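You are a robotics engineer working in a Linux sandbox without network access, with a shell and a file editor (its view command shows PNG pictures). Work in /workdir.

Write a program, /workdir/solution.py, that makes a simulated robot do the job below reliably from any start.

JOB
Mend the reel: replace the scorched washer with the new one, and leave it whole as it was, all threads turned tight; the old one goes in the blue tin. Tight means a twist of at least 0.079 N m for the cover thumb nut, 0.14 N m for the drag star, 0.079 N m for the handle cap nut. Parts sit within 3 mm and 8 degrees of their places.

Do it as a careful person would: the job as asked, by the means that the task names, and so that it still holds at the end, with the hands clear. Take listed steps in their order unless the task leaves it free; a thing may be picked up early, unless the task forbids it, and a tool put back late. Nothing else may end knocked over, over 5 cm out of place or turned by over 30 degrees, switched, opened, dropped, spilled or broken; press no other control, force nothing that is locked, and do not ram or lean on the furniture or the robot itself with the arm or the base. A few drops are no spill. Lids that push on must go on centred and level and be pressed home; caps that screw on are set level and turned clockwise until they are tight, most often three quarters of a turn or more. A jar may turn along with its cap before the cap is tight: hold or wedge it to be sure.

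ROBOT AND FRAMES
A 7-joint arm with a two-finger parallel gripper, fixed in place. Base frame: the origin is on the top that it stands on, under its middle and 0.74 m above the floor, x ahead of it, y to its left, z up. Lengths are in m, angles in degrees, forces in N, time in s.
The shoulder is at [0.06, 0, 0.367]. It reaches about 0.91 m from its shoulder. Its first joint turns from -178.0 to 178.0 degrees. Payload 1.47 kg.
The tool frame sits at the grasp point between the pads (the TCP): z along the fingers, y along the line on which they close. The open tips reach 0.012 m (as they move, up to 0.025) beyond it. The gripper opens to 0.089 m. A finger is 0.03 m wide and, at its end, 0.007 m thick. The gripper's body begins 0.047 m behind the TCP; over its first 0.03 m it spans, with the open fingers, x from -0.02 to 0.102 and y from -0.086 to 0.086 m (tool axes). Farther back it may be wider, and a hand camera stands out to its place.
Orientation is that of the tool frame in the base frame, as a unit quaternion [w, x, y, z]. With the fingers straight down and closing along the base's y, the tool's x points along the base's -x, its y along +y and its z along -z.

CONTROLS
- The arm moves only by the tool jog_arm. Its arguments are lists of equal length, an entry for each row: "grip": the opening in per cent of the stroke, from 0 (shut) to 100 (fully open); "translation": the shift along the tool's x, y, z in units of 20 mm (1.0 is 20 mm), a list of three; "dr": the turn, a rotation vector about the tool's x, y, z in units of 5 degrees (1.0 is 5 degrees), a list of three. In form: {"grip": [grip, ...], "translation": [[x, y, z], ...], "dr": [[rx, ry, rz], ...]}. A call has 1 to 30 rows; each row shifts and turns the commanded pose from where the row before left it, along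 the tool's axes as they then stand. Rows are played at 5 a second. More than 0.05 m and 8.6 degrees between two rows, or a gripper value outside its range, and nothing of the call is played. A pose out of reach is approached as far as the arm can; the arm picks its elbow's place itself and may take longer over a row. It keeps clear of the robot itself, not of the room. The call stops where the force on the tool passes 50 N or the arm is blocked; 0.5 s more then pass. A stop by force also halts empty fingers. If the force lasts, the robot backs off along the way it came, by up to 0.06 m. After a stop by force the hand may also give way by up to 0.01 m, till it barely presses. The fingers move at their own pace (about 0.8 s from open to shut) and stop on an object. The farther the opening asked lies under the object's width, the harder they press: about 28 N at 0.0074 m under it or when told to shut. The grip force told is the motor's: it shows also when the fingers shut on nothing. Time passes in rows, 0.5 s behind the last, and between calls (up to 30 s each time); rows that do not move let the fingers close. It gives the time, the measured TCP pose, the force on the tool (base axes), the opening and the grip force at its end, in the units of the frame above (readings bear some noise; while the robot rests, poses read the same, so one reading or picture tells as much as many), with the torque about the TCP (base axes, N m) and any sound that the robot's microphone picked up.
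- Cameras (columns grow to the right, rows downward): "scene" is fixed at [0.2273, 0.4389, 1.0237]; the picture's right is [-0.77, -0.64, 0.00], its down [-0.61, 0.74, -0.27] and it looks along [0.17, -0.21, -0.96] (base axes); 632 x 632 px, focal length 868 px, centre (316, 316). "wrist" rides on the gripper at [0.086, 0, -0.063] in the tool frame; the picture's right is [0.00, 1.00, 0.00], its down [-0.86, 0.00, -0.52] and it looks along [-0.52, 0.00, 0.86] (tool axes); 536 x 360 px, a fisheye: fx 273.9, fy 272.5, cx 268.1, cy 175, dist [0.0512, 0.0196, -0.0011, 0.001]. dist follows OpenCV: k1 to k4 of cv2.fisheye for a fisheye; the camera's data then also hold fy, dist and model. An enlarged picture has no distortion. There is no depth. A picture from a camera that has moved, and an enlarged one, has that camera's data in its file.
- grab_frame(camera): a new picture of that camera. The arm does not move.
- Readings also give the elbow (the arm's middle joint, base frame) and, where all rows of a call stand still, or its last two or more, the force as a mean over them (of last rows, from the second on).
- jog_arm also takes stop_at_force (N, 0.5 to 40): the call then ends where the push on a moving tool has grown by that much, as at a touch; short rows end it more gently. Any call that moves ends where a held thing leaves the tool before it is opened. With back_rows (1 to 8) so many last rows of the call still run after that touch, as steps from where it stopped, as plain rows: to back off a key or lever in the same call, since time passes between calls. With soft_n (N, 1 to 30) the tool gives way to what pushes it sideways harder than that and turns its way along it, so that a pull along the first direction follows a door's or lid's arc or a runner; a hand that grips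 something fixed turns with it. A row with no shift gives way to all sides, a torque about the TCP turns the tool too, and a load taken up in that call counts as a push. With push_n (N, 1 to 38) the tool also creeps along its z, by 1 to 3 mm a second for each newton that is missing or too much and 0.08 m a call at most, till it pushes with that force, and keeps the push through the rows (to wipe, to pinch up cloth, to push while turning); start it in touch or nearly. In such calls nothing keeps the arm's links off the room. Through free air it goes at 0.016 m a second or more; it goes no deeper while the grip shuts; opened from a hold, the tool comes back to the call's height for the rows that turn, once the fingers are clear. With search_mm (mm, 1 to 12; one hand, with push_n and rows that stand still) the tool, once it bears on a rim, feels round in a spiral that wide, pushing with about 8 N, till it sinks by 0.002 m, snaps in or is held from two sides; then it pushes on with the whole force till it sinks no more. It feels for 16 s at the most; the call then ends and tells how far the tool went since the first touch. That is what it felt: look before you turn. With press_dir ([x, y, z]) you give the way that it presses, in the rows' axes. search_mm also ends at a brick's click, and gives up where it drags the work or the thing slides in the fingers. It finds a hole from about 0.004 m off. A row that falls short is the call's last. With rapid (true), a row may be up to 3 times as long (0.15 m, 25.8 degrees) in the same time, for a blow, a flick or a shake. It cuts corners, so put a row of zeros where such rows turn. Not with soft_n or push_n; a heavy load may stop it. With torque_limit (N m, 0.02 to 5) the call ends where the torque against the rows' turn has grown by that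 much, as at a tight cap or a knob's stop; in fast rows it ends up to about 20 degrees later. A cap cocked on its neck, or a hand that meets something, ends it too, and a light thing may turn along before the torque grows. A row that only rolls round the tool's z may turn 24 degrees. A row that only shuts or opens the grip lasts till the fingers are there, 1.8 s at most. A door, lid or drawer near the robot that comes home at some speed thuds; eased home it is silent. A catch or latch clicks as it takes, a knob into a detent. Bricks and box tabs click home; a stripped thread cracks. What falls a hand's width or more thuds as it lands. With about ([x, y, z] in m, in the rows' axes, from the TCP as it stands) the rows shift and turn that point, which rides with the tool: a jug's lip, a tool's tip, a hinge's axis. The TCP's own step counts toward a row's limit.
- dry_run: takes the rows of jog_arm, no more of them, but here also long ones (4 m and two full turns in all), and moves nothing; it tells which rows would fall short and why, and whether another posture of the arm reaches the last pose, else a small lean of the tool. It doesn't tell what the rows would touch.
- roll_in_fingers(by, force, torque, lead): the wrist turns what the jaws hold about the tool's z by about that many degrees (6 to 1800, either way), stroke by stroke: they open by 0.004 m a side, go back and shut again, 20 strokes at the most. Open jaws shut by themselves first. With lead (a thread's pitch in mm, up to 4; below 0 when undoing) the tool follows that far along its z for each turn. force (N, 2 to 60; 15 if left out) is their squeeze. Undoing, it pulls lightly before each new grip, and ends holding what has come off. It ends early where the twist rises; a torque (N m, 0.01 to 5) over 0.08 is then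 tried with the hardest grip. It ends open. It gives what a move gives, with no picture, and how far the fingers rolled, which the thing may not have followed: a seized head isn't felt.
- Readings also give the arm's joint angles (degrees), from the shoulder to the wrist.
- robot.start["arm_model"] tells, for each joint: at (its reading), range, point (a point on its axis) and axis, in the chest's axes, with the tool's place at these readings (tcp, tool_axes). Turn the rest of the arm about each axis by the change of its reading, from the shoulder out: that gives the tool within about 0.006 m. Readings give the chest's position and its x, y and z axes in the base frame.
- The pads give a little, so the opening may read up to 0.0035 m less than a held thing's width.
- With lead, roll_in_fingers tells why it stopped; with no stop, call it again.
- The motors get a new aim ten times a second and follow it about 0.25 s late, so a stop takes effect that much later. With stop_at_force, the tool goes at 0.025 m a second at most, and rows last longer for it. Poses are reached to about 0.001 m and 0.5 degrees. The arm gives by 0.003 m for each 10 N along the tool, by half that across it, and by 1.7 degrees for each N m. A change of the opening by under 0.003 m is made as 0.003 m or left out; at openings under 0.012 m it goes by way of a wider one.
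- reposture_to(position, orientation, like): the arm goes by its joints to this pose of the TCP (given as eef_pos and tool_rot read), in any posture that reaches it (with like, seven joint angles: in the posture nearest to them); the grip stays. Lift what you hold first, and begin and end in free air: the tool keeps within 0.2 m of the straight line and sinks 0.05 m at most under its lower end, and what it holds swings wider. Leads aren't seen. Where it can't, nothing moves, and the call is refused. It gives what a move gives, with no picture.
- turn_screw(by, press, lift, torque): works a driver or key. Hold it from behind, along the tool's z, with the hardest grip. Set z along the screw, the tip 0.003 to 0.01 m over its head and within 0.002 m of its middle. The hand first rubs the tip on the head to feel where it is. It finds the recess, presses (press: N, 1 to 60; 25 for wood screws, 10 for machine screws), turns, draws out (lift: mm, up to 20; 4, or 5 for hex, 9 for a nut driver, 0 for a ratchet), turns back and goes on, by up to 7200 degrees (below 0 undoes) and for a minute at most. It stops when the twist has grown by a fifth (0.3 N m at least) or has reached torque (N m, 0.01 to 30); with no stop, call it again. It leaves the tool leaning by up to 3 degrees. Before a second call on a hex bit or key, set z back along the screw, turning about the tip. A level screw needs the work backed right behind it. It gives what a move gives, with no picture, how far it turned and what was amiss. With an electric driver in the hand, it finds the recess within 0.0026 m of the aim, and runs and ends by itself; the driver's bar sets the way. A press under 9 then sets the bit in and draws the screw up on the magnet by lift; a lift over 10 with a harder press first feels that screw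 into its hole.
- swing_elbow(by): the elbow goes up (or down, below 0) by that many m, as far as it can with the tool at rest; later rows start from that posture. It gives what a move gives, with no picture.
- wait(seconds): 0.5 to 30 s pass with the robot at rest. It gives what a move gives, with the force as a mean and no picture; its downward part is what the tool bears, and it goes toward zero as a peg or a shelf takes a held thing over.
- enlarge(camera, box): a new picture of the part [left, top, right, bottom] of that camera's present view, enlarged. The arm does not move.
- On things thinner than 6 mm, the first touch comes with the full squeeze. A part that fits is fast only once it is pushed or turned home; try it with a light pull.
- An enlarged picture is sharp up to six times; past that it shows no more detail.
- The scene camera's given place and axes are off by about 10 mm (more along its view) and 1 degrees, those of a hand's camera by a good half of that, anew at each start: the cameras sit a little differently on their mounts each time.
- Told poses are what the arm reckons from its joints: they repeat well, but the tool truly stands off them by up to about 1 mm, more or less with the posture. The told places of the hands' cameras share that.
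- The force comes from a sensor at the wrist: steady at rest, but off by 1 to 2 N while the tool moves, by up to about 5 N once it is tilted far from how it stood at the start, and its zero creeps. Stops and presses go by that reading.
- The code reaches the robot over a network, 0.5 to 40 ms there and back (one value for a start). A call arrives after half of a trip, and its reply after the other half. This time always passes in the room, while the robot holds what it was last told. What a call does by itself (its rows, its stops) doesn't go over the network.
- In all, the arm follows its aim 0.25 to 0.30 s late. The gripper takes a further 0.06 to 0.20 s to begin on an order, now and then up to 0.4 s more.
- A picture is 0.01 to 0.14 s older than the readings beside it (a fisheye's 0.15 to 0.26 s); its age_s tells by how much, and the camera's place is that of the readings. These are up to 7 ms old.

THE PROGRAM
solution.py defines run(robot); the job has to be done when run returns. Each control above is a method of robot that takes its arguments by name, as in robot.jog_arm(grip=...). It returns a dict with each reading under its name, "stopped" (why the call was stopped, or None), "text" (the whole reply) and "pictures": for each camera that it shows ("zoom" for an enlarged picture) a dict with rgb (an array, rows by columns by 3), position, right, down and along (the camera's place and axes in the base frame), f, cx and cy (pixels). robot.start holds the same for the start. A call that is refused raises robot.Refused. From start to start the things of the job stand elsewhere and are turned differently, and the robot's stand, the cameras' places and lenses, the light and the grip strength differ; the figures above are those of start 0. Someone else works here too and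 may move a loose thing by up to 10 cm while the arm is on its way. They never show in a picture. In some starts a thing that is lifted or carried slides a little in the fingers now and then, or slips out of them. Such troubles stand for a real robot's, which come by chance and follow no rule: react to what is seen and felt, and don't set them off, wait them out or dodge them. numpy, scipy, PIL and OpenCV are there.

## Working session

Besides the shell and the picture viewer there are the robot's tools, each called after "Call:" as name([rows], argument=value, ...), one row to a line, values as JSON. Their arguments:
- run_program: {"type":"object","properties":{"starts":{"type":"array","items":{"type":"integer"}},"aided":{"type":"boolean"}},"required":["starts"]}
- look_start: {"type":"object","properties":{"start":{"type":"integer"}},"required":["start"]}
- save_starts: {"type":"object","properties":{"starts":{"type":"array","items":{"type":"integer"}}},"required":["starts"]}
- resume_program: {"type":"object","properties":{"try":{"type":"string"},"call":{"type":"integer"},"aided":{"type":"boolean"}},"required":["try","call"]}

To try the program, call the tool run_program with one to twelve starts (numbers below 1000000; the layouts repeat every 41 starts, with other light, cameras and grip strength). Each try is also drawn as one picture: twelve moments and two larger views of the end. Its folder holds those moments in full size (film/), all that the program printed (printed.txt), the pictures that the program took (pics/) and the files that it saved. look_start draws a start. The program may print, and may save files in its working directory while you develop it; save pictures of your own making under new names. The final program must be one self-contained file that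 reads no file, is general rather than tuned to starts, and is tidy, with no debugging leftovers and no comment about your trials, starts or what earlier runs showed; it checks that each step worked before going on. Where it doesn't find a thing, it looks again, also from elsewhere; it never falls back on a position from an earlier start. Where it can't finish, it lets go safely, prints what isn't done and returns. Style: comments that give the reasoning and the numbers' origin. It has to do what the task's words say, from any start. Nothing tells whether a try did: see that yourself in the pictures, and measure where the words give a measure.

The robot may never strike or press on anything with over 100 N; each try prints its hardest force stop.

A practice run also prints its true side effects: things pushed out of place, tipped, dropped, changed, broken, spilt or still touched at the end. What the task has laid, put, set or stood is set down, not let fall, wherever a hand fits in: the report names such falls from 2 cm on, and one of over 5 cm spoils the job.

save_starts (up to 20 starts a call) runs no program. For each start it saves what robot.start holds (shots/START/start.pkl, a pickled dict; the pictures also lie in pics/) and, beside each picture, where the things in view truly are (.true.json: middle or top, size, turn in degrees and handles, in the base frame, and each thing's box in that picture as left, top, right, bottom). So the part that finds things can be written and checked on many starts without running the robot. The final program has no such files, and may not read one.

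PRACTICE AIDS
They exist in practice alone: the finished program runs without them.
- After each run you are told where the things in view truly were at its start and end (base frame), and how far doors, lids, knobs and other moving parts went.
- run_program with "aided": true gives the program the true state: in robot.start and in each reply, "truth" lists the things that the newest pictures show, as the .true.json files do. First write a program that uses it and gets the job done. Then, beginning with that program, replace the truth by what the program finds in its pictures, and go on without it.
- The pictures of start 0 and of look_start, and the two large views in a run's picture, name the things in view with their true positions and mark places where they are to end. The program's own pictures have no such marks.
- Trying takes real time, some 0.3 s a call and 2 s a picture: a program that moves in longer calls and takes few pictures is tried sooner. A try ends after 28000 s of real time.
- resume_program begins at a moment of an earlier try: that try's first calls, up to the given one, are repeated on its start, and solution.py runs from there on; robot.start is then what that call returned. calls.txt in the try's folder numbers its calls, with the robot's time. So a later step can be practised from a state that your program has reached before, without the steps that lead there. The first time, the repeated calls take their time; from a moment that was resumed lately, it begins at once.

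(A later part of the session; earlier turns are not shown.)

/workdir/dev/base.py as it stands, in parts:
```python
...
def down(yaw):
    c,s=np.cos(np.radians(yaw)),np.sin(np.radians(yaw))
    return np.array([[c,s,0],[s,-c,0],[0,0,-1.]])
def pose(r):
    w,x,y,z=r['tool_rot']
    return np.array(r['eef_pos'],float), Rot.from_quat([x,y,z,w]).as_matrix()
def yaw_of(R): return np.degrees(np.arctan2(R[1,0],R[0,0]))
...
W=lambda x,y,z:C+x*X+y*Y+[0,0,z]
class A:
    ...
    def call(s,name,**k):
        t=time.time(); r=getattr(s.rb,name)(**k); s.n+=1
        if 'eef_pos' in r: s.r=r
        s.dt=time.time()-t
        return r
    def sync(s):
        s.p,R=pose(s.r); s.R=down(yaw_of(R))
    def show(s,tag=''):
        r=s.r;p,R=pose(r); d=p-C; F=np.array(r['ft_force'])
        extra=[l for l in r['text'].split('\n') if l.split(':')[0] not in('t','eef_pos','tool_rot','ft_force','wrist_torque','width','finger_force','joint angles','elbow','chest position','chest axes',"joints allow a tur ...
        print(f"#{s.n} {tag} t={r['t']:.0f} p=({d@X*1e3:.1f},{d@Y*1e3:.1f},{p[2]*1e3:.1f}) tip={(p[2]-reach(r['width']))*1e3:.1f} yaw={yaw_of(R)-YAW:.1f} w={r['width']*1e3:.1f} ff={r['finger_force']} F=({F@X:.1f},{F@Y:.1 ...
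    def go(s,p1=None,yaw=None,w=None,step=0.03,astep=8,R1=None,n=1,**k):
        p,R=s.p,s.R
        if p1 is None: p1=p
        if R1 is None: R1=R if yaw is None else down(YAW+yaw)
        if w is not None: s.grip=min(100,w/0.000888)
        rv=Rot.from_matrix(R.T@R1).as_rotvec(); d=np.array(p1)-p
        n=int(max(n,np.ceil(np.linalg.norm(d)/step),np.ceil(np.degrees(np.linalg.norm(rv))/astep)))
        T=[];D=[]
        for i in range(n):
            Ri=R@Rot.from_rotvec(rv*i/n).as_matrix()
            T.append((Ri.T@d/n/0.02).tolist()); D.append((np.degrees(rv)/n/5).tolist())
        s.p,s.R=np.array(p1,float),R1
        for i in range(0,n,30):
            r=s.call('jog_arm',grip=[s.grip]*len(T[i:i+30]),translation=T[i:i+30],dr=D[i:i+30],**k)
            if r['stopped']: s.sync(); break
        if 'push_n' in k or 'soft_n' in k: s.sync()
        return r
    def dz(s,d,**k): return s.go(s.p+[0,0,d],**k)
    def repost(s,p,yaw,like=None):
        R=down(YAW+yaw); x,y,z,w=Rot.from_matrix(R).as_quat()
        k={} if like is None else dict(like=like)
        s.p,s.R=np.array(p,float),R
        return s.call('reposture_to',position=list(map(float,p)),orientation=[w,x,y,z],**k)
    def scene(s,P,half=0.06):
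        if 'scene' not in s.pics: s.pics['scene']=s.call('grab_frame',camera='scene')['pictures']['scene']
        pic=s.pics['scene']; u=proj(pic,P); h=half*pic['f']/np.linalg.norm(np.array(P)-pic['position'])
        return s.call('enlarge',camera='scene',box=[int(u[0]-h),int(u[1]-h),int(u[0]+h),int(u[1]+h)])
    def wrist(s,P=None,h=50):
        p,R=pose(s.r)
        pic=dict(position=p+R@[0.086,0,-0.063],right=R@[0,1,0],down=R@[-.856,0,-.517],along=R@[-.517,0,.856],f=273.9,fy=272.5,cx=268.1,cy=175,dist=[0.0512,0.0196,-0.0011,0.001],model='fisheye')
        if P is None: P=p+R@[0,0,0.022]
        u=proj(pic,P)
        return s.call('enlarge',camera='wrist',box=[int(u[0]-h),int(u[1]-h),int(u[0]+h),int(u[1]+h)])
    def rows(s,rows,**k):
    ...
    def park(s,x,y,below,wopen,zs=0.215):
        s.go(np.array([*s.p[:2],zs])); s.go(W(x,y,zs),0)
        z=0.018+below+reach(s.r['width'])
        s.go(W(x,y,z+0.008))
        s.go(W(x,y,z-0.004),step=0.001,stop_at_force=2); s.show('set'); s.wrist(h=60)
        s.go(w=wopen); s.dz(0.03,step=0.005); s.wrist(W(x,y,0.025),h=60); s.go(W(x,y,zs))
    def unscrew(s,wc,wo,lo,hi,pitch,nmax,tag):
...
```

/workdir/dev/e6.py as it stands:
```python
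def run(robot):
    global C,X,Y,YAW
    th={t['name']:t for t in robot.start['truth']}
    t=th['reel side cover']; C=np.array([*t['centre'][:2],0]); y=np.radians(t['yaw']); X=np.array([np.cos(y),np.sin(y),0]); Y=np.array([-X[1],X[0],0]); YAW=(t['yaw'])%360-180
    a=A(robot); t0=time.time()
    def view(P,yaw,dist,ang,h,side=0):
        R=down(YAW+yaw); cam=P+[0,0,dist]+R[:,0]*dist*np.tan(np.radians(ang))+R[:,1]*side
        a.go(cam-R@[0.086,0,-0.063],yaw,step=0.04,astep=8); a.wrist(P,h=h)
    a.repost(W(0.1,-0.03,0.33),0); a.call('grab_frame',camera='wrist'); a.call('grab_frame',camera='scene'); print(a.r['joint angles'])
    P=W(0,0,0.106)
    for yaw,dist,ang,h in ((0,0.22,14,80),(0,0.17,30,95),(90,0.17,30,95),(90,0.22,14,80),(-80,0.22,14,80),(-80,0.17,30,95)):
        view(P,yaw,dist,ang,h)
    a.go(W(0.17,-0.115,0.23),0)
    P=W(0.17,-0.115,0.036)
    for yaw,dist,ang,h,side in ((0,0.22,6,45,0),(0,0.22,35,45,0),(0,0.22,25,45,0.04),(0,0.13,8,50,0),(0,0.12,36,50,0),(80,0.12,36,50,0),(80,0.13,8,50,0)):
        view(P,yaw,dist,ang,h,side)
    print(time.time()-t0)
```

View /workdir/tmp/a.png

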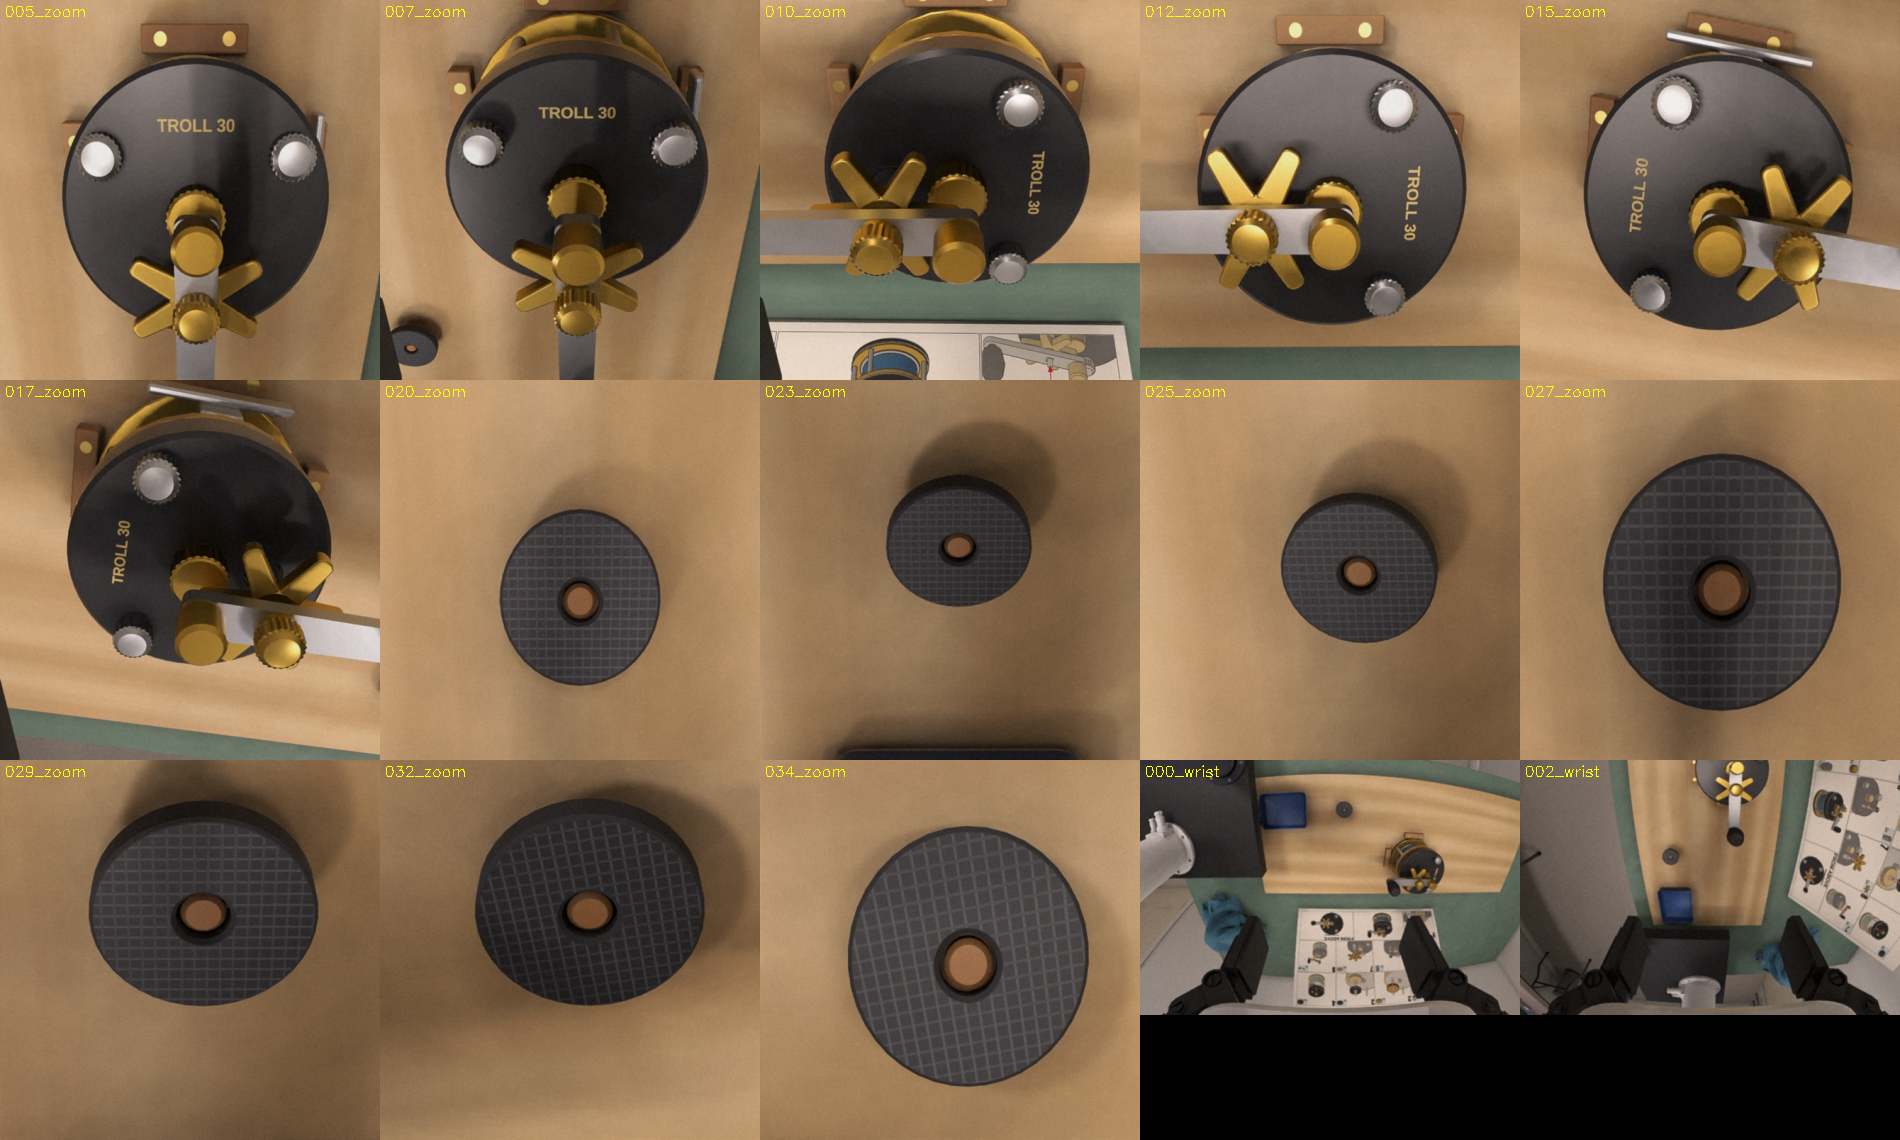

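```bash
cd /workdir; cat > dev/vis0.py <<'E'
import numpy as np, cv2, json, glob
from scipy.spatial.transform import Rotation as Rot
from scipy.spatial import ConvexHull
from scipy.ndimage import map_coordinates
from scipy.optimize import least_squares
np.set_printoptions(precision=3, suppress=True, linewidth=200)
def load(f):
    d=json.load(open(f[:-4]+'.json')); d={k:(np.array(v) if isinstance(v,list) else v) for k,v in d.items()}
    d['rgb']=cv2.imread(f)[...,::-1].copy(); return d
def proj(pic,P,cal):
    A=np.array([pic['right'],pic['down'],pic['along']])
    q=((P-pic['position'])@A.T-cal[:3])@Rot.from_rotvec(cal[3:6]).as_matrix()
    f=pic['f']*(1+(cal[6] if len(cal)>6 else 0))
    return q[...,:2]/q[...,2:]*f+[pic['cx']-.5,pic['cy']-.5]
def rev(prof,n=48):
    a=np.arange(n)*2*np.pi/n
    return np.concatenate([np.c_[r*np.cos(a),r*np.sin(a),np.full(n,z)] for r,z in prof])
def blob(pic):
    im=cv2.GaussianBlur(pic['rgb'].astype(np.float32),(0,0),2)
    ch=(im[...,0]-im[...,2])/(im.sum(2)+1)
    m=(ch<0.5*np.median(ch)).astype(np.uint8)
    n,lab,st,cen=cv2.connectedComponentsWithStats(m)
    k=1+np.argmax(st[1:,4]/(1+(np.linalg.norm(cen[1:]-268,axis=1)/150)**2))
    return st[k,:2]+st[k,2:4]/2-.5
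def edges(pic,pts,off,cal,w):
    u=proj(pic,pts+off,cal); h=ConvexHull(u).vertices
    a,b=h,np.roll(h,-1); P=(pts[a]+pts[b])/2; t=u[b]-u[a]; n=np.c_[t[:,1],-t[:,0]]; n/=np.linalg.norm(n,axis=1)[:,None]
    c=proj(pic,P+off,cal); s=np.arange(-w,w+.1,.5)
    im=pic.setdefault('g',cv2.GaussianBlur(pic['rgb'][...,0].astype(np.float32),(0,0),1.0))
    q=c[:,None]+s[None,:,None]*n[:,None]
    v=map_coordinates(im,[q[...,1],q[...,0]],order=1,mode='nearest'); g=np.gradient(v,axis=1)
    k=np.argmax(g[:,1:-1],1)+1; i=np.arange(len(k)); d=(g[i,k-1]-g[i,k+1])/(2*(g[i,k-1]-2*g[i,k]+g[i,k+1])-1e-9)
    return P,c+(s[k]+.5*np.clip(d,-1,1))[:,None]*n,n
def calib(pics,T0,free):
    cen=[blob(p) for p in pics]
    x0=np.r_[np.zeros(7),T0,0.018]
    def un(y): x=x0.copy(); x[free]=y; return x
    f=lambda y:np.concatenate([(proj(p,un(y)[7:10]+[0,0,0.003],un(y)[:7])-c)/p['f']*1000 for p,c in zip(pics,cen)]+[un(y)[:3]/0.01,un(y)[3:6]/0.02,[un(y)[6]/0.001,(un(y)[10]-.018)/1e-4]])
    y=least_squares(f,x0[free],x_scale=1e-3).x
    for w in (12,5,3):
        x=un(y); pts=rev([(0.0175,0),(0.018,0.0005),(0.018,0.0055),(0.0175,0.006)],96)
        E=[edges(p,pts*[x[10]/.018,x[10]/.018,1],x[7:10],x[:7],w) for p in pics]; r0=x[10]
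        def g(y):
            x=un(y); return np.concatenate([((proj(p,P*[x[10]/r0,x[10]/r0,1]+x[7:10],x[:7])-q)*n).sum(1) for p,(P,q,n) in zip(pics,E)])
        s=least_squares(g,y,x_scale=1e-3,loss='soft_l1',f_scale=0.5); y=s.x
    return un(y),np.sqrt(np.mean(s.fun**2))
if __name__=='__main__':
    T={13:(0.2687,-0.28284),0:(0.28284,0.2687),15:(0.01,0.39),16:(0.39,-0.01),24:(0.28284,0.2687),29:(0.2687,-0.28284),37:(0.34,0.09),8:(0.24749,0.30406)}
    for s,t in T.items():
        pics=[load(f) for f in sorted(glob.glob(f'runs/011_start{s}/pics/*zoom.png'))[6:]]
        for free in ([0,1,2,3,4,5,7,8,10],[0,1,2,3,4,5,6,7,8,10]):
            x,r=calib(pics,np.r_[t,0.030],free)
            print(s,'t',x[:3]*1e3,'r',np.degrees(x[3:6]),'f %.4f'%x[6],'T',(x[7:10]-np.r_[t,.03])*1e3,'R %.2f'%(x[10]*1e3),'rms %.2f'%r, pics[0]['f'])
E
python3 dev/vis0.py
```

```text
13 t [-8.615  2.065 -8.578] r [ 0.607 -1.241 -0.343] f 0.0000 T [-0.31   1.081  0.   ] R 17.93 rms 1.91 1348.0
13 t [-9.832  0.722 -5.729] r [ 0.138 -0.799 -0.677] f -0.0215 T [-0.204  1.046  0.   ] R 18.03 rms 1.87 1348.0
0 t [-2.273 -3.312  4.796] r [-0.006 -0.181  0.605] f 0.0000 T [-0.674  0.121  0.   ] R 17.86 rms 1.81 1343.5
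0 t [-2.525 -4.079  7.138] r [-0.282 -0.075  0.677] f -0.0180 T [-0.686  0.137  0.   ] R 17.90 rms 1.81 1343.5
15 t [ -1.395   6.5   -11.31 ] r [ 0.953 -0.405 -0.325] f 0.0000 T [-0.465  0.758  0.   ] R 18.04 rms 1.26 1340.4
15 t [-1.597  5.49  -8.256] r [ 0.632 -0.319 -0.312] f -0.0208 T [-0.428  0.815  0.   ] R 18.04 rms 1.43 1340.4
16 t [ 7.818  4.826 11.419] r [ 0.287 -0.42   0.38 ] f 0.0000 T [ 0.527 -0.832  0.   ] R 18.46 rms 2.05 1342.0
16 t [8.595 4.765 7.465] r [ 0.274 -0.641 -0.019] f 0.0323 T [ 0.754 -0.797  0.   ] R 18.31 rms 1.96 1342.0
24 t [1.103 2.151 8.071] r [-0.214 -0.211  0.14 ] f 0.0000 T [-1.014  0.366  0.   ] R 18.16 rms 1.60 1342.0
24 t [1.245 2.082 8.761] r [-0.232 -0.244  0.208] f -0.0043 T [-0.975  0.423  0.   ] R 18.16 rms 1.86 1342.0
29 t [1.495 2.518 2.987] r [ 0.287  0.459 -0.419] f 0.0000 T [-0.104 -1.513  0.   ] R 18.30 rms 1.69 1339.0
29 t [1.454 1.383 5.075] r [-0.138  0.465 -0.382] f -0.0187 T [-0.107 -1.489  0.   ] R 18.32 rms 1.46 1339.0
37 t [ -1.851   3.918 -10.231] r [ 1.101 -0.97  -0.269] f 0.0000 T [ 1.32  -0.611  0.   ] R 18.70 rms 1.92 1342.0
37 t [-2.54   2.976 -7.893] r [ 0.796 -0.752 -0.02 ] f -0.0156 T [ 1.266 -0.576  0.   ] R 18.72 rms 1.94 1342.0
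8 t [ 1.886  3.413 -7.402] r [ 0.264 -0.5    1.198] f 0.0000 T [3.353 0.111 0.   ] R 18.77 rms 2.05 1339.0
8 t [  3.219   4.322 -11.46 ] r [ 0.555 -1.088  1.188] f 0.0318 T [3.262 0.165 0.   ] R 18.86 rms 1.84 1339.0
```

```bash
cd /workdir; cat > tmp/t1.py <<'E'
import sys; sys.path.insert(0,'dev')
from vis0 import *
sys.path.insert(0,'tmp'); from mont import mont
for s,t in ((15,(0.01,0.39)),(8,(0.24749,0.30406))):
    pics=[load(f) for f in sorted(glob.glob(f'runs/011_start{s}/pics/*zoom.png'))[6:]]
    x,r=calib(pics,np.r_[t,0.030],[0,1,2,3,4,5,7,8,10])
    pts=rev([(0.0175,0),(0.018,0.0005),(0.018,0.0055),(0.0175,0.006)],96)*[x[10]/.018,x[10]/.018,1]
    for p in pics:
        P,q,n=edges(p,pts,x[7:10],x[:7],14)
        d=((q-proj(p,P+x[7:10],x[:7]))*n).sum(1)
        sol=least_squares(lambda y:n@y[:2]+y[2]-d,np.zeros(3),loss='soft_l1',f_scale=.3)
        print(s,sol.x,'res',np.median(abs(sol.fun)).round(2),p['age_s'],p['f'],p['cx'],p['cy'])
E
python3 tmp/t1.py; cat runs/011_start15/calls.txt | tail -8
```

```text
15 [-0.8    0.387  0.053] res 0.11 0.194 1340.4 268.1 917.8
15 [ -1.341 -15.2    -1.093] res 0.62 0.196 1591.1 268.1 153.3
15 [ 1.093  0.462 -0.47 ] res 0.15 0.219 1546.0 536.1 441.9
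15 [ 0.35   0.1   -0.172] res 0.18 0.211 1233.0 263.1 815.6
15 [-0.493 -0.491 -0.149] res 0.41 0.196 1423.1 268.1 132.0
15 [-0.271  1.265 -0.59 ] res 0.34 0.213 1424.9 279.2 148.1
15 [ 0.614 -1.191  0.991] res 0.14 0.221 1234.3 268.3 815.9
8 [ 8.222 -4.389 -1.086] res 0.21 0.237 1339.0 274.1 917.5
8 [-1.575 -0.032 -0.73 ] res 0.16 0.224 1591.1 274.5 159.0
8 [ 0.698  5.517 -1.781] res 6.53 0.243 1546.0 536.1 441.9
8 [-0.44   0.039 -0.155] res 0.13 0.22 1233.0 263.1 815.6
8 [2.397 0.433 1.982] res 0.19 0.216 1423.1 268.4 137.1
8 [ 4.841 -1.715  3.734] res 0.16 0.241 1423.1 279.2 142.8
8 [-3.724  3.701  2.18 ] res 0.18 0.237 1230.5 273.3 820.0
23 24.2 s jog_arm
24 24.2 s enlarge
25 25.4 s jog_arm
26 25.4 s enlarge
27 28.2 s jog_arm
28 28.3 s enlarge
29 29.4 s jog_arm
30 29.4 s enlarge
```

```bash
cd /workdir; sed -i 's/a.go(cam-R@\[0.086,0,-0.063\],yaw,step=0.04,astep=8); a.wrist(P,h=h)/a.go(cam-R@[0.086,0,-0.063],yaw,step=0.04,astep=8); a.call("wait",seconds=0.6); a.wrist(P,h=h)/; s/^    print(time.time()-t0)//; s/; print(a.r\[.joint angles.\])//' dev/e6.py; cat dev/base.py dev/e6.py > solution.py
```

```text
(no output)
```

Call:
run_program(starts=[13,15,16,8], aided=true)

```text
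start 13: the program ran to its end; ended at 42 s after 43 calls; force stops 0; side effects: none; picture: runs/012_start13/film.png
truly, at the start (base frame, m): new washer middle [0.269, -0.283, 0.033], turned 135.0 degrees; reel side cover middle [0.308, -0.484, 0.103], turned 135.0 degrees; drag sleeve middle [0.289, -0.465, 0.112], turned 135.0 degrees; reel handle middle [0.277, -0.453, 0.159], turned 135.0 degrees; cover thumb nut middle [0.349, -0.474, 0.112], turned 135.0 degrees; cover thumb nut middle [0.298, -0.525, 0.112], turned 135.0 degrees; drag star middle [0.289, -0.465, 0.129], turned 135.0 degrees; handle cap nut middle [0.289, -0.465, 0.151], turned 135.0 degrees; tin top [0.177, -0.191, 0.022], turned 135.0 degrees; trolling reel frame middle [0.306, -0.486, 0.086], turned 135.0 degrees; reel project board middle [0.336, -0.456, 0.018], turned 135.0 degrees; blue tin middle [0.177, -0.191, 0.029], turned 135.0 degrees
truly, at the end (base frame, m): new washer middle [0.269, -0.283, 0.033], turned 135.0 degrees; reel side cover middle [0.308, -0.484, 0.103], turned 135.0 degrees; drag sleeve middle [0.289, -0.465, 0.112], turned 135.0 degrees; reel handle middle [0.277, -0.453, 0.159], turned 135.0 degrees; cover thumb nut middle [0.349, -0.474, 0.112], turned 135.0 degrees; drag star middle [0.289, -0.465, 0.129], turned 135.0 degrees; handle cap nut middle [0.289, -0.465, 0.151], turned 135.0 degrees; tin top [0.177, -0.191, 0.022], turned 135.0 degrees; blue tin middle [0.177, -0.191, 0.029], turned 135.0 degrees; trolling reel frame middle [0.306, -0.486, 0.086], turned 135.0 degrees; reel project board middle [0.336, -0.456, 0.018], turned 135.0 degrees; reel leaflet middle [0.069, -0.637, 0.133], turned 122.0 degrees; flasher project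 board middle [0.244, -0.548, -0.163], turned 135.0 degrees; blue fishing t-shirt middle [-0.222, -0.28, 0.035], its own corners (two of the hem, then the upper outer ends) [[-0.168, -0.34, 0.002], [-0.235, -0.3, 0.001], [-0.164, -0.199, 0.001], [-0.231, -0.375, 0.003]], the middle of its top edge [-0.25, -0.178, 0.002], 17% lying open

start 15: the program ran to its end; ended at 42 s after 43 calls; force stops 0; side effects: none; picture: runs/012_start15/film.png
truly, at the start (base frame, m): new washer middle [0.01, 0.39, 0.033], turned -90.0 degrees; reel side cover middle [0.125, 0.56, 0.103], turned -90.0 degrees; drag sleeve middle [0.125, 0.533, 0.112], turned -90.0 degrees; reel handle middle [0.125, 0.516, 0.159], turned -90.0 degrees; cover thumb nut middle [0.089, 0.582, 0.112], turned -90.0 degrees; cover thumb nut middle [0.161, 0.582, 0.112], turned -90.0 degrees; drag star middle [0.125, 0.533, 0.129], turned -90.0 degrees; handle cap nut middle [0.125, 0.533, 0.151], turned -90.0 degrees; tin top [0.01, 0.26, 0.022], turned -90.0 degrees; blue tin middle [0.01, 0.26, 0.029], turned -90.0 degrees; trolling reel frame middle [0.127, 0.56, 0.086], turned -90.0 degrees; reel project board middle [0.085, 0.56, 0.018], turned -90.0 degrees
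truly, at the end (base frame, m): new washer middle [0.01, 0.39, 0.033], turned -90.0 degrees; reel side cover middle [0.125, 0.56, 0.103], turned -90.0 degrees; drag sleeve middle [0.125, 0.533, 0.112], turned -90.0 degrees; reel handle middle [0.125, 0.516, 0.159], turned -90.0 degrees; cover thumb nut middle [0.089, 0.582, 0.112], turned -90.0 degrees; cover thumb nut middle [0.161, 0.582, 0.112], turned -90.0 degrees; drag star middle [0.125, 0.533, 0.129], turned -90.0 degrees; handle cap nut middle [0.125, 0.533, 0.151], turned -90.0 degrees; tin top [0.01, 0.26, 0.022], turned -90.0 degrees; blue tin middle [0.01, 0.26, 0.029], turned -90.0 degrees; trolling reel frame middle [0.127, 0.56, 0.086], turned -90.0 degrees; reel project board middle [0.085, 0.56, 0.018], turned -90.0 degrees; reel leaflet middle [0.396, 0.477, 0.133], turned -91.0 degrees; blue fishing t-shirt middle [0.355, 0.041, 0.035], its own corners (two of the hem, then the upper outer ends) [[0.36, 0.122, 0.002], [0.378, 0.046, 0.001], [0.257, 0.025, 0.001], [0.428, 0.102, 0.003]], the middle of its top edge [0.302, -0.051, 0.002], 17% lying open

start 16: the program ran to its end; ended at 44 s after 43 calls; force stops 0; side effects: none; picture: runs/012_start16/film.png
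truly, at the start (base frame, m): new washer middle [0.39, -0.01, 0.033], turned 180.0 degrees; reel side cover middle [0.56, -0.125, 0.103], turned 180.0 degrees; drag sleeve middle [0.533, -0.125, 0.112], turned -180.0 degrees; reel handle middle [0.516, -0.125, 0.159], turned 180.0 degrees; cover thumb nut middle [0.582, -0.089, 0.112], turned 180.0 degrees; cover thumb nut middle [0.582, -0.161, 0.112], turned 180.0 degrees; drag star middle [0.533, -0.125, 0.129], turned 180.0 degrees; handle cap nut middle [0.533, -0.125, 0.151], turned 180.0 degrees; tin top [0.337, 0.064, 0.022], turned -2.0 degrees; trolling reel frame middle [0.56, -0.127, 0.086], turned 180.0 degrees; reel project board middle [0.56, -0.085, 0.018], turned 180.0 degrees; blue tin middle [0.337, 0.064, 0.029], turned -2.0 degrees; reel leaflet middle [0.603, -0.405, 0.133], turned 168.0 degrees
truly, at the end (base frame, m): new washer middle [0.39, -0.01, 0.033], turned 180.0 degrees; reel side cover middle [0.56, -0.125, 0.103], turned 180.0 degrees; drag sleeve middle [0.533, -0.125, 0.112], turned -180.0 degrees; reel handle middle [0.516, -0.125, 0.159], turned 180.0 degrees; cover thumb nut middle [0.582, -0.089, 0.112], turned 180.0 degrees; drag star middle [0.533, -0.125, 0.129], turned 180.0 degrees; handle cap nut middle [0.533, -0.125, 0.151], turned 180.0 degrees; tin top [0.337, 0.064, 0.022], turned -2.0 degrees; blue tin middle [0.337, 0.064, 0.029], turned -2.0 degrees; trolling reel frame middle [0.56, -0.127, 0.086], turned 180.0 degrees; reel project board middle [0.56, -0.085, 0.018], turned 180.0 degrees; reel leaflet middle [0.603, -0.405, 0.133], turned 168.0 degrees; blue fishing t-shirt middle [0.041, -0.355, 0.035], its own corners (two of the hem, then the upper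 outer ends) [[0.122, -0.36, 0.002], [0.046, -0.378, 0.001], [0.025, -0.257, 0.001], [0.102, -0.428, 0.003]], the middle of its top edge [-0.051, -0.302, 0.002], 17% lying open

start 8: the program ran to its end; ended at 42 s after 43 calls; force stops 0; side effects: none; picture: runs/012_start8/film.png
truly, at the start (base frame, m): new washer middle [0.248, 0.304, 0.033], turned -135.0 degrees; reel side cover middle [0.449, 0.343, 0.103], turned -135.0 degrees; drag sleeve middle [0.43, 0.324, 0.112], turned -135.0 degrees; reel handle middle [0.418, 0.312, 0.159], turned -135.0 degrees; cover thumb nut middle [0.439, 0.384, 0.112], turned -135.0 degrees; cover thumb nut middle [0.49, 0.333, 0.112], turned -135.0 degrees; drag star middle [0.43, 0.324, 0.129], turned -135.0 degrees; handle cap nut middle [0.43, 0.324, 0.151], turned -135.0 degrees; tin top [0.156, 0.212, 0.022], turned -135.0 degrees; trolling reel frame middle [0.45, 0.341, 0.086], turned -135.0 degrees; reel project board middle [0.421, 0.371, 0.018], turned -135.0 degrees; blue tin middle [0.156, 0.212, 0.029], turned -135.0 degrees
truly, at the end (base frame, m): new washer middle [0.248, 0.304, 0.033], turned -135.0 degrees; reel side cover middle [0.449, 0.343, 0.103], turned -135.0 degrees; drag sleeve middle [0.43, 0.324, 0.112], turned -135.0 degrees; reel handle middle [0.418, 0.312, 0.159], turned -135.0 degrees; cover thumb nut middle [0.439, 0.384, 0.112], turned -135.0 degrees; cover thumb nut middle [0.49, 0.333, 0.112], turned -135.0 degrees; drag star middle [0.43, 0.324, 0.129], turned -135.0 degrees; handle cap nut middle [0.43, 0.324, 0.151], turned -135.0 degrees; tin top [0.156, 0.212, 0.022], turned -135.0 degrees; blue tin middle [0.156, 0.212, 0.029], turned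 -135.0 degrees; trolling reel frame middle [0.45, 0.341, 0.086], turned -135.0 degrees; reel project board middle [0.421, 0.371, 0.018], turned -135.0 degrees; reel leaflet middle [0.704, 0.212, 0.133], turned -140.0 degrees; blue fishing t-shirt middle [0.245, -0.187, 0.035], its own corners (two of the hem, then the upper outer ends) [[0.305, -0.133, 0.002], [0.264, -0.199, 0.001], [0.164, -0.129, 0.001], [0.339, -0.196, 0.003]], the middle of its top edge [0.142, -0.215, 0.002], 17% lying open
```

```bash
cd /workdir; cat > tmp/t1.py <<'E'
import sys; sys.path.insert(0,'dev')
from vis0 import *
for s,t in ((13,(0.2687,-0.28284)),(15,(0.01,0.39)),(16,(0.39,-0.01)),(8,(0.24749,0.30406))):
    pics=[load(f) for f in sorted(glob.glob(f'runs/012_start{s}/pics/*zoom.png'))[6:]]
    for free in ([0,1,2,3,4,5,6,7,8,10],[0,1,2,3,4,5,7,8,10]):
        x,r=calib(pics,np.r_[t,0.030],free)
        print(s,'t',x[:3]*1e3,'r',np.degrees(x[3:6]),'f %.4f'%x[6],'T',(x[7:10]-np.r_[t,.03])*1e3,'R %.2f'%(x[10]*1e3),'rms %.2f'%r)
    pts=rev([(0.0175,0),(0.018,0.0005),(0.018,0.0055),(0.0175,0.006)],96)*[x[10]/.018,x[10]/.018,1]
    for p in pics:
        P,q,n=edges(p,pts,x[7:10],x[:7],14)
        d=((q-proj(p,P+x[7:10],x[:7]))*n).sum(1)
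        sol=least_squares(lambda y:n@y[:2]+y[2]-d,np.zeros(3),loss='soft_l1',f_scale=.3)
        print('  ',sol.x,'res',np.median(abs(sol.fun)).round(2))
E
python3 tmp/t1.py
```

```text
13 t [-11.619   1.329  -7.966] r [ 0.215 -0.089 -0.378] f 0.0029 T [-0.653  0.625  0.   ] R 17.95 rms 1.14
13 t [-11.635   1.208  -7.442] r [ 0.184 -0.087 -0.393] f 0.0000 T [-0.643  0.646  0.   ] R 17.95 rms 1.17
   [ 0.065 -0.083 -0.131] res 0.09
   [0.996 0.087 0.17 ] res 0.11
   [-0.977  0.165  0.15 ] res 0.11
   [-0.39   0.969  0.131] res 0.18
   [ 1.301 -2.268  0.292] res 0.17
   [-0.88   0.847 -0.194] res 0.12
   [ 1.562 -1.157  0.574] res 0.19
15 t [ -2.514   3.95  -10.929] r [ 0.078 -0.074 -0.142] f 0.0010 T [-0.124  0.488  0.   ] R 17.95 rms 1.03
15 t [ -2.509   3.927 -10.767] r [ 0.073 -0.074 -0.142] f 0.0000 T [-0.119  0.495  0.   ] R 17.95 rms 1.03
   [ 0.533  0.326 -0.136] res 0.11
   [ 0.011 -0.179  0.196] res 0.1
   [-0.493 -0.215  0.112] res 0.1
   [ 0.132  0.379 -0.257] res 0.13
   [-0.168 -0.414  0.144] res 0.13
   [2.875 2.373 0.449] res 0.15
   [-0.853 -0.694 -0.121] res 0.14
16 t [ 6.912  4.051 11.948] r [ 0.045 -0.435  0.15 ] f 0.0252 T [-0.704  0.037  0.   ] R 18.08 rms 1.85
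16 t [ 6.711  3.956 15.697] r [ 0.024 -0.317 -0.004] f 0.0000 T [-0.672 -0.054  0.   ] R 18.10 rms 1.75
   [-1.978 -3.372 -0.242] res 0.13
   [ 0.551  0.983 -0.166] res 0.14
   [ 0.056 -0.256 -0.286] res 0.15
   [-2.607 -6.678  0.324] res 0.43
   [-0.259  0.75   0.698] res 0.18
   [-0.597 -1.887  1.274] res 0.15
   [ -0.951 -10.102  -2.949] res 3.12
8 t [-1.77   2.377  1.141] r [0.141 0.002 0.651] f -0.0010 T [0.951 0.185 0.   ] R 17.97 rms 0.71
8 t [-1.777  2.399  1.005] r [0.148 0.004 0.652] f 0.0000 T [0.949 0.186 0.   ] R 17.97 rms 0.70
   [0.716 0.497 0.142] res 0.1
   [ 0.371 -0.666  0.   ] res 0.1
   [-1.67   0.587 -0.052] res 0.1
   [-0.361  0.265 -0.275] res 0.17
   [ 0.295 -0.482 -0.089] res 0.14
   [-0.187  0.814  0.331] res 0.15
   [ 0.104 -0.413  0.113] res 0.13
```

```bash
cd /workdir; tail -3 runs/010_start13/calls.txt; python3 - <<'E'
s=open('dev/base.py').read()
s=s.replace("""            if r['stopped']: s.sync(); break
""","""            if r['stopped']:
                pm,Rm=pose(r); s.R=down(yaw_of(Rm)); u=d/max(np.linalg.norm(d),1e-9); s.p=p+u*((pm-p)@u); break
""")
s=s.replace("""        p,R=pose(s.r)
        pic=dict""","""        s.call('wait',seconds=0.5); p,R=pose(s.r)
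        pic=dict""")
s+='''
    def view(s,P,yaw,dist,ang,h,side=0):
        R=down(YAW+yaw); cam=P+[0,0,dist]+R[:,0]*dist*np.tan(np.radians(ang))+R[:,1]*side
        s.go(cam-R@[0.086,0,-0.063],yaw,step=0.04,astep=8); s.wrist(P,h=h)
'''
open('dev/base.py','w').write(s)
E
cat > dev/e7.py <<'E'
def run(robot):
    a=A(robot); a.sync(); a.grip=0.048/0.000888
    a.repost(W(0.028,0,0.215),90)
    c=np.array([0.3081,-0.4836,0]); y=np.radians(137.6); x1=np.array([np.cos(y),np.sin(y),0]); y1=np.array([-x1[1],x1[0],0])
    V=lambda x,y,z:c+x*x1+y*y1+[0,0,z]; d=2.6
    def views(z=0.106):
        a.view(V(0,0,z),d,0.17,16,95); a.view(V(0.027,0,z+0.02),d,0.15,10,50); a.view(V(0.027,0,z+0.02),d,0.15,35,50)
    a.park(0.13,0.05,0.003,0.066); a.view(W(0.13,0.05,0.028),0,0.14,14,75)
    views()
    a.go(V(0.027,0,0.2),d,w=0.024); a.go(V(0.027,0,0.112+0.0255),step=0.004,stop_at_force=4); a.show('sleeve')
    a.go(w=0.006); a.show('grip'); a.wrist(h=60)
    a.dz(0.056,step=0.003); a.show('lift'); a.wrist(h=60); a.scene(V(0.027,0,0.13),0.04)
    a.park(0.10,-0.14,0.012,0.024); a.view(W(0.10,-0.14,0.035),0,0.13,10,45)
    views()
    for k,yy in enumerate((-0.036,0.036)):
        a.view(V(-0.022,yy,0.115),d,0.13,10,45); a.view(V(-0.022,yy,0.115),d,0.13,35,45)
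        a.go(V(-0.022,yy,0.2),d-90,w=0.024); a.go(V(-0.022,yy,0.108+0.0255),step=0.004,stop_at_force=4); a.show('nut')
        if k==0:
            for i in range(3):
                a.rows([(0.008,0,0)]); a.show(f'close cmd {a.p[2]}')
                for j in range(3 if i==0 else 0): a.rows([(0.008,0,1.5)]); a.show('break')
                a.rows([(0.008,0,-4.5 if i==0 else 0)]+[(0.008,0.0005/8,22.5)]*8); a.show('turn')
                a.rows([(0.008,0.001,0)]); a.show('pull')
                a.rows([(0.008,-0.001,0)]); a.show('back')
                a.rows([(0.024,0,0)]+[(0.024,0,-22.5)]*8); a.show('return')
        a.unscrew(0.008,0.024,-90,90,0.001,20,'nut')
        a.scene(V(-0.022,yy,0.115),0.03)
        a.dz(0.015,step=0.002); a.wrist(h=60); a.scene(V(-0.022,yy,0.115),0.03)
        a.park(0.02-0.04*k,-0.15,0.002,0.024); a.view(W(0.02-0.04*k,-0.15,0.03),0,0.13,10,45)
    views()
    a.go(V(0,0,0.2),d,w=0.03); a.go(V(0,0,0.109+0.0255),step=0.004,stop_at_force=4); a.show('cover')
    a.go(w=0.012); a.show('grip'); a.wrist(h=130)
    for i in range(4): a.dz(0.003,n=3); a.show('lift')
    a.dz(0.065,step=0.003); a.show('lift'); a.wrist(h=130); a.call('grab_frame',camera='wrist'); a.scene(V(0,0,0.14),0.08)
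    a.park(-0.16,0.0,0.025,0.03,zs=0.225); a.view(W(-0.16,0,0.04),0,0.2,14,85)
    a.go(np.array([*a.p[:2],0.23]))
    views(0.09); a.scene(V(0,0,0.11),0.06); a.view(V(0,0,0.09),d+90,0.17,30,95)
    a.go(V(0.027,0,0.22),d,w=0.046); a.go(V(0.027,0,0.0955+0.025),step=0.004,stop_at_force=4); a.show('washer')
    a.scene(V(0.027,0,0.12),0.06)
    a.go(w=0.028); a.show('grip'); a.wrist(h=80)
    for i in range(3): a.dz(0.003,n=3); a.show('lift')
    a.dz(0.06,step=0.003); a.show('lift'); a.wrist(h=80); a.scene(V(0.027,0,0.11),0.05)
    a.go(W(0.29,-0.115,0.2),0); a.go(W(0.29,-0.115,0.04),step=0.004,stop_at_force=2); a.show('tin'); a.call('grab_frame',camera='scene'); a.go(w=0.046); a.dz(0.15); a.wrist(W(0.29,-0.115,0.025),h=80)
    a.go(V(0.027,0,0.22),d)
    views(0.09)
E
cat dev/base.py dev/e7.py > solution.py
```

```text
296 414.8 s jog_arm
297 414.8 s enlarge
298 414.9 s enlarge
```

Call:
resume_program(try="runs/010_start13", call=296)

```text
start 13: the program crashed; ended at 706 s after 211 calls; force stops 1, the hardest at 52 N; side effects: rl cover is still touched; picture: runs/013_start13/film.png
truly, at the start (base frame, m): new washer middle [0.269, -0.283, 0.033], turned 135.0 degrees; reel side cover middle [0.308, -0.484, 0.103], turned 135.0 degrees; drag sleeve middle [0.289, -0.465, 0.112], turned 135.0 degrees; reel handle middle [0.277, -0.453, 0.159], turned 135.0 degrees; cover thumb nut middle [0.349, -0.474, 0.112], turned 135.0 degrees; cover thumb nut middle [0.298, -0.525, 0.112], turned 135.0 degrees; drag star middle [0.289, -0.465, 0.129], turned 135.0 degrees; handle cap nut middle [0.289, -0.465, 0.151], turned 135.0 degrees; tin top [0.177, -0.191, 0.022], turned 135.0 degrees; trolling reel frame middle [0.306, -0.486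, 0.086], turned 135.0 degrees; reel project board middle [0.336, -0.456, 0.018], turned 135.0 degrees; blue tin middle [0.177, -0.191, 0.029], turned 135.0 degrees
truly, at the end (base frame, m): new washer middle [0.269, -0.283, 0.033], turned 135.0 degrees; reel side cover middle [0.307, -0.486, 0.103], turned 139.0 degrees; drag sleeve middle [0.336, -0.315, 0.03], turned 135.0 degrees; reel handle middle [0.477, -0.456, 0.039], turned 136.0 degrees; cover thumb nut middle [0.348, -0.473, 0.116], turned -43.0 degrees; cover thumb nut middle [0.3, -0.527, 0.116], turned -37.0 degrees; drag star middle [0.18, -0.429, 0.023], turned 49.0 degrees; handle cap nut middle [0.364, -0.343, 0.025], turned 151.0 degrees; scorched washer middle [0.288, -0.467, 0.097], turned 138.0 degrees; tin top [0.177, -0.191, 0.022], turned 135.0 degrees; trolling reel frame middle [0.306, -0.487, 0.086], turned 138.0 degrees; reel project board middle [0.336, -0.456, 0.018], turned 135.0 degrees; reel leaflet middle [0.069, -0.637, 0.133], turned 122.0 degrees; flasher project board middle [0.244, -0.548, -0.163], turned 135.0 degrees; blue tin middle [0.177, -0.191, 0.029], turned 135.0 degrees
34.6,137.6) tip=112.1 yaw=92.5 w=15.9 ff=19.5 F=(-1.6,1.8,-0.1) Tz=0.0 
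#154 nut 4 t=628 p=(-23.5,34.4,138.9) tip=113.4 yaw=92.5 w=15.9 ff=18.5 F=(0.1,0.3,0.0) Tz=0.01 
#158 nut 5 t=636 p=(-23.5,34.9,139.8) tip=114.3 yaw=92.6 w=15.9 ff=19.2 F=(-0.8,0.3,0.2) Tz=-0.01 
#162 nut 6 t=644 p=(-23.5,34.4,140.7) tip=115.2 yaw=92.8 w=15.9 ff=18.9 F=(-0.5,0.1,0.2) Tz=0.01 
#166 nut 7 t=652 p=(-23.2,34.6,141.2) tip=115.7 yaw=92.6 w=15.9 ff=19.1 F=(-0.6,-0.3,0.0) Tz=0.0 
#170 nut 8 t=659 p=(-23.3,35.1,141.9) tip=116.4 yaw=92.6 w=15.9 ff=19.7 F=(-0.6,0.1,0.4) Tz=-0.01 
#176 nut 9 t=668 p=(-24.8,35.6,146.8) tip=121.9 yaw=-87.5 w=6.8 ff=0.1 F=(-0.5,-0.2,1.2) Tz=-0.01 stopped in row 1: the held thing left the tool; the commanded pose is now the measured one
free after 5.0 0.1
#187 set t=680 p=(-35.3,-145.7,81.6) tip=56.7 yaw=-0.2 w=6.0 ff=2.7 F=(2.1,-0.3,6.1) Tz=-0.02 stops so far: 1, the hardest at 52 N | stopped in row 2: the force on the tool passed its limit at 52 N (the readings are from after the stop); the commanded pose is now the measured one
#208 cover t=704 p=(-10.0,3.3,135.5) tip=110.3 yaw=2.4 w=30.4 ff=0.1 F=(0.1,0.0,0.7) Tz=-0.01 stops so far: 1, the hardest at 52 N | stopped in row 17: the force on the tool changed by as much as was asked; the commanded pose now lies on the row's line, as far along as the tool got
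#209 grip t=705 p=(-9.9,-0.3,135.4) tip=109.9 yaw=2.6 w=22.0 ff=24.0 F=(1.1,-3.5,1.4) Tz=-0.01 mean force: [1.04, 2.19, 1.22] | stops so far: 1, the hardest at 52 N
Traceback (most recent call last):
  File "solution.py", line 132, in run
    a.go(w=0.012); a.show('grip'); a.wrist(h=130)
                                   ~~~~~~~^^^^^^^
  File "solution.py", line 70, in wrist
    return s.call('enlarge',camera='wrist',box=[int(u[0]-h),int(u[1]-h),int(u[0]+h),int(u[1]+h)])
           ~~~~~~^^^^^^^^^^^^^^^^^^^^^^^^^^^^^^^^^^^^^^^^^^^^^^^^^^^^^^^^^^^^^^^^^^^^^^^^^^^^^^^^
  File "solution.py", line 27, in call
    t=time.time(); r=getattr(s.rb,name)(**k); s.n+=1
                     ~~~~~~~~~~~~~~~~~~^^^^^
Refused: 372 is not a number from 0 to 360
```

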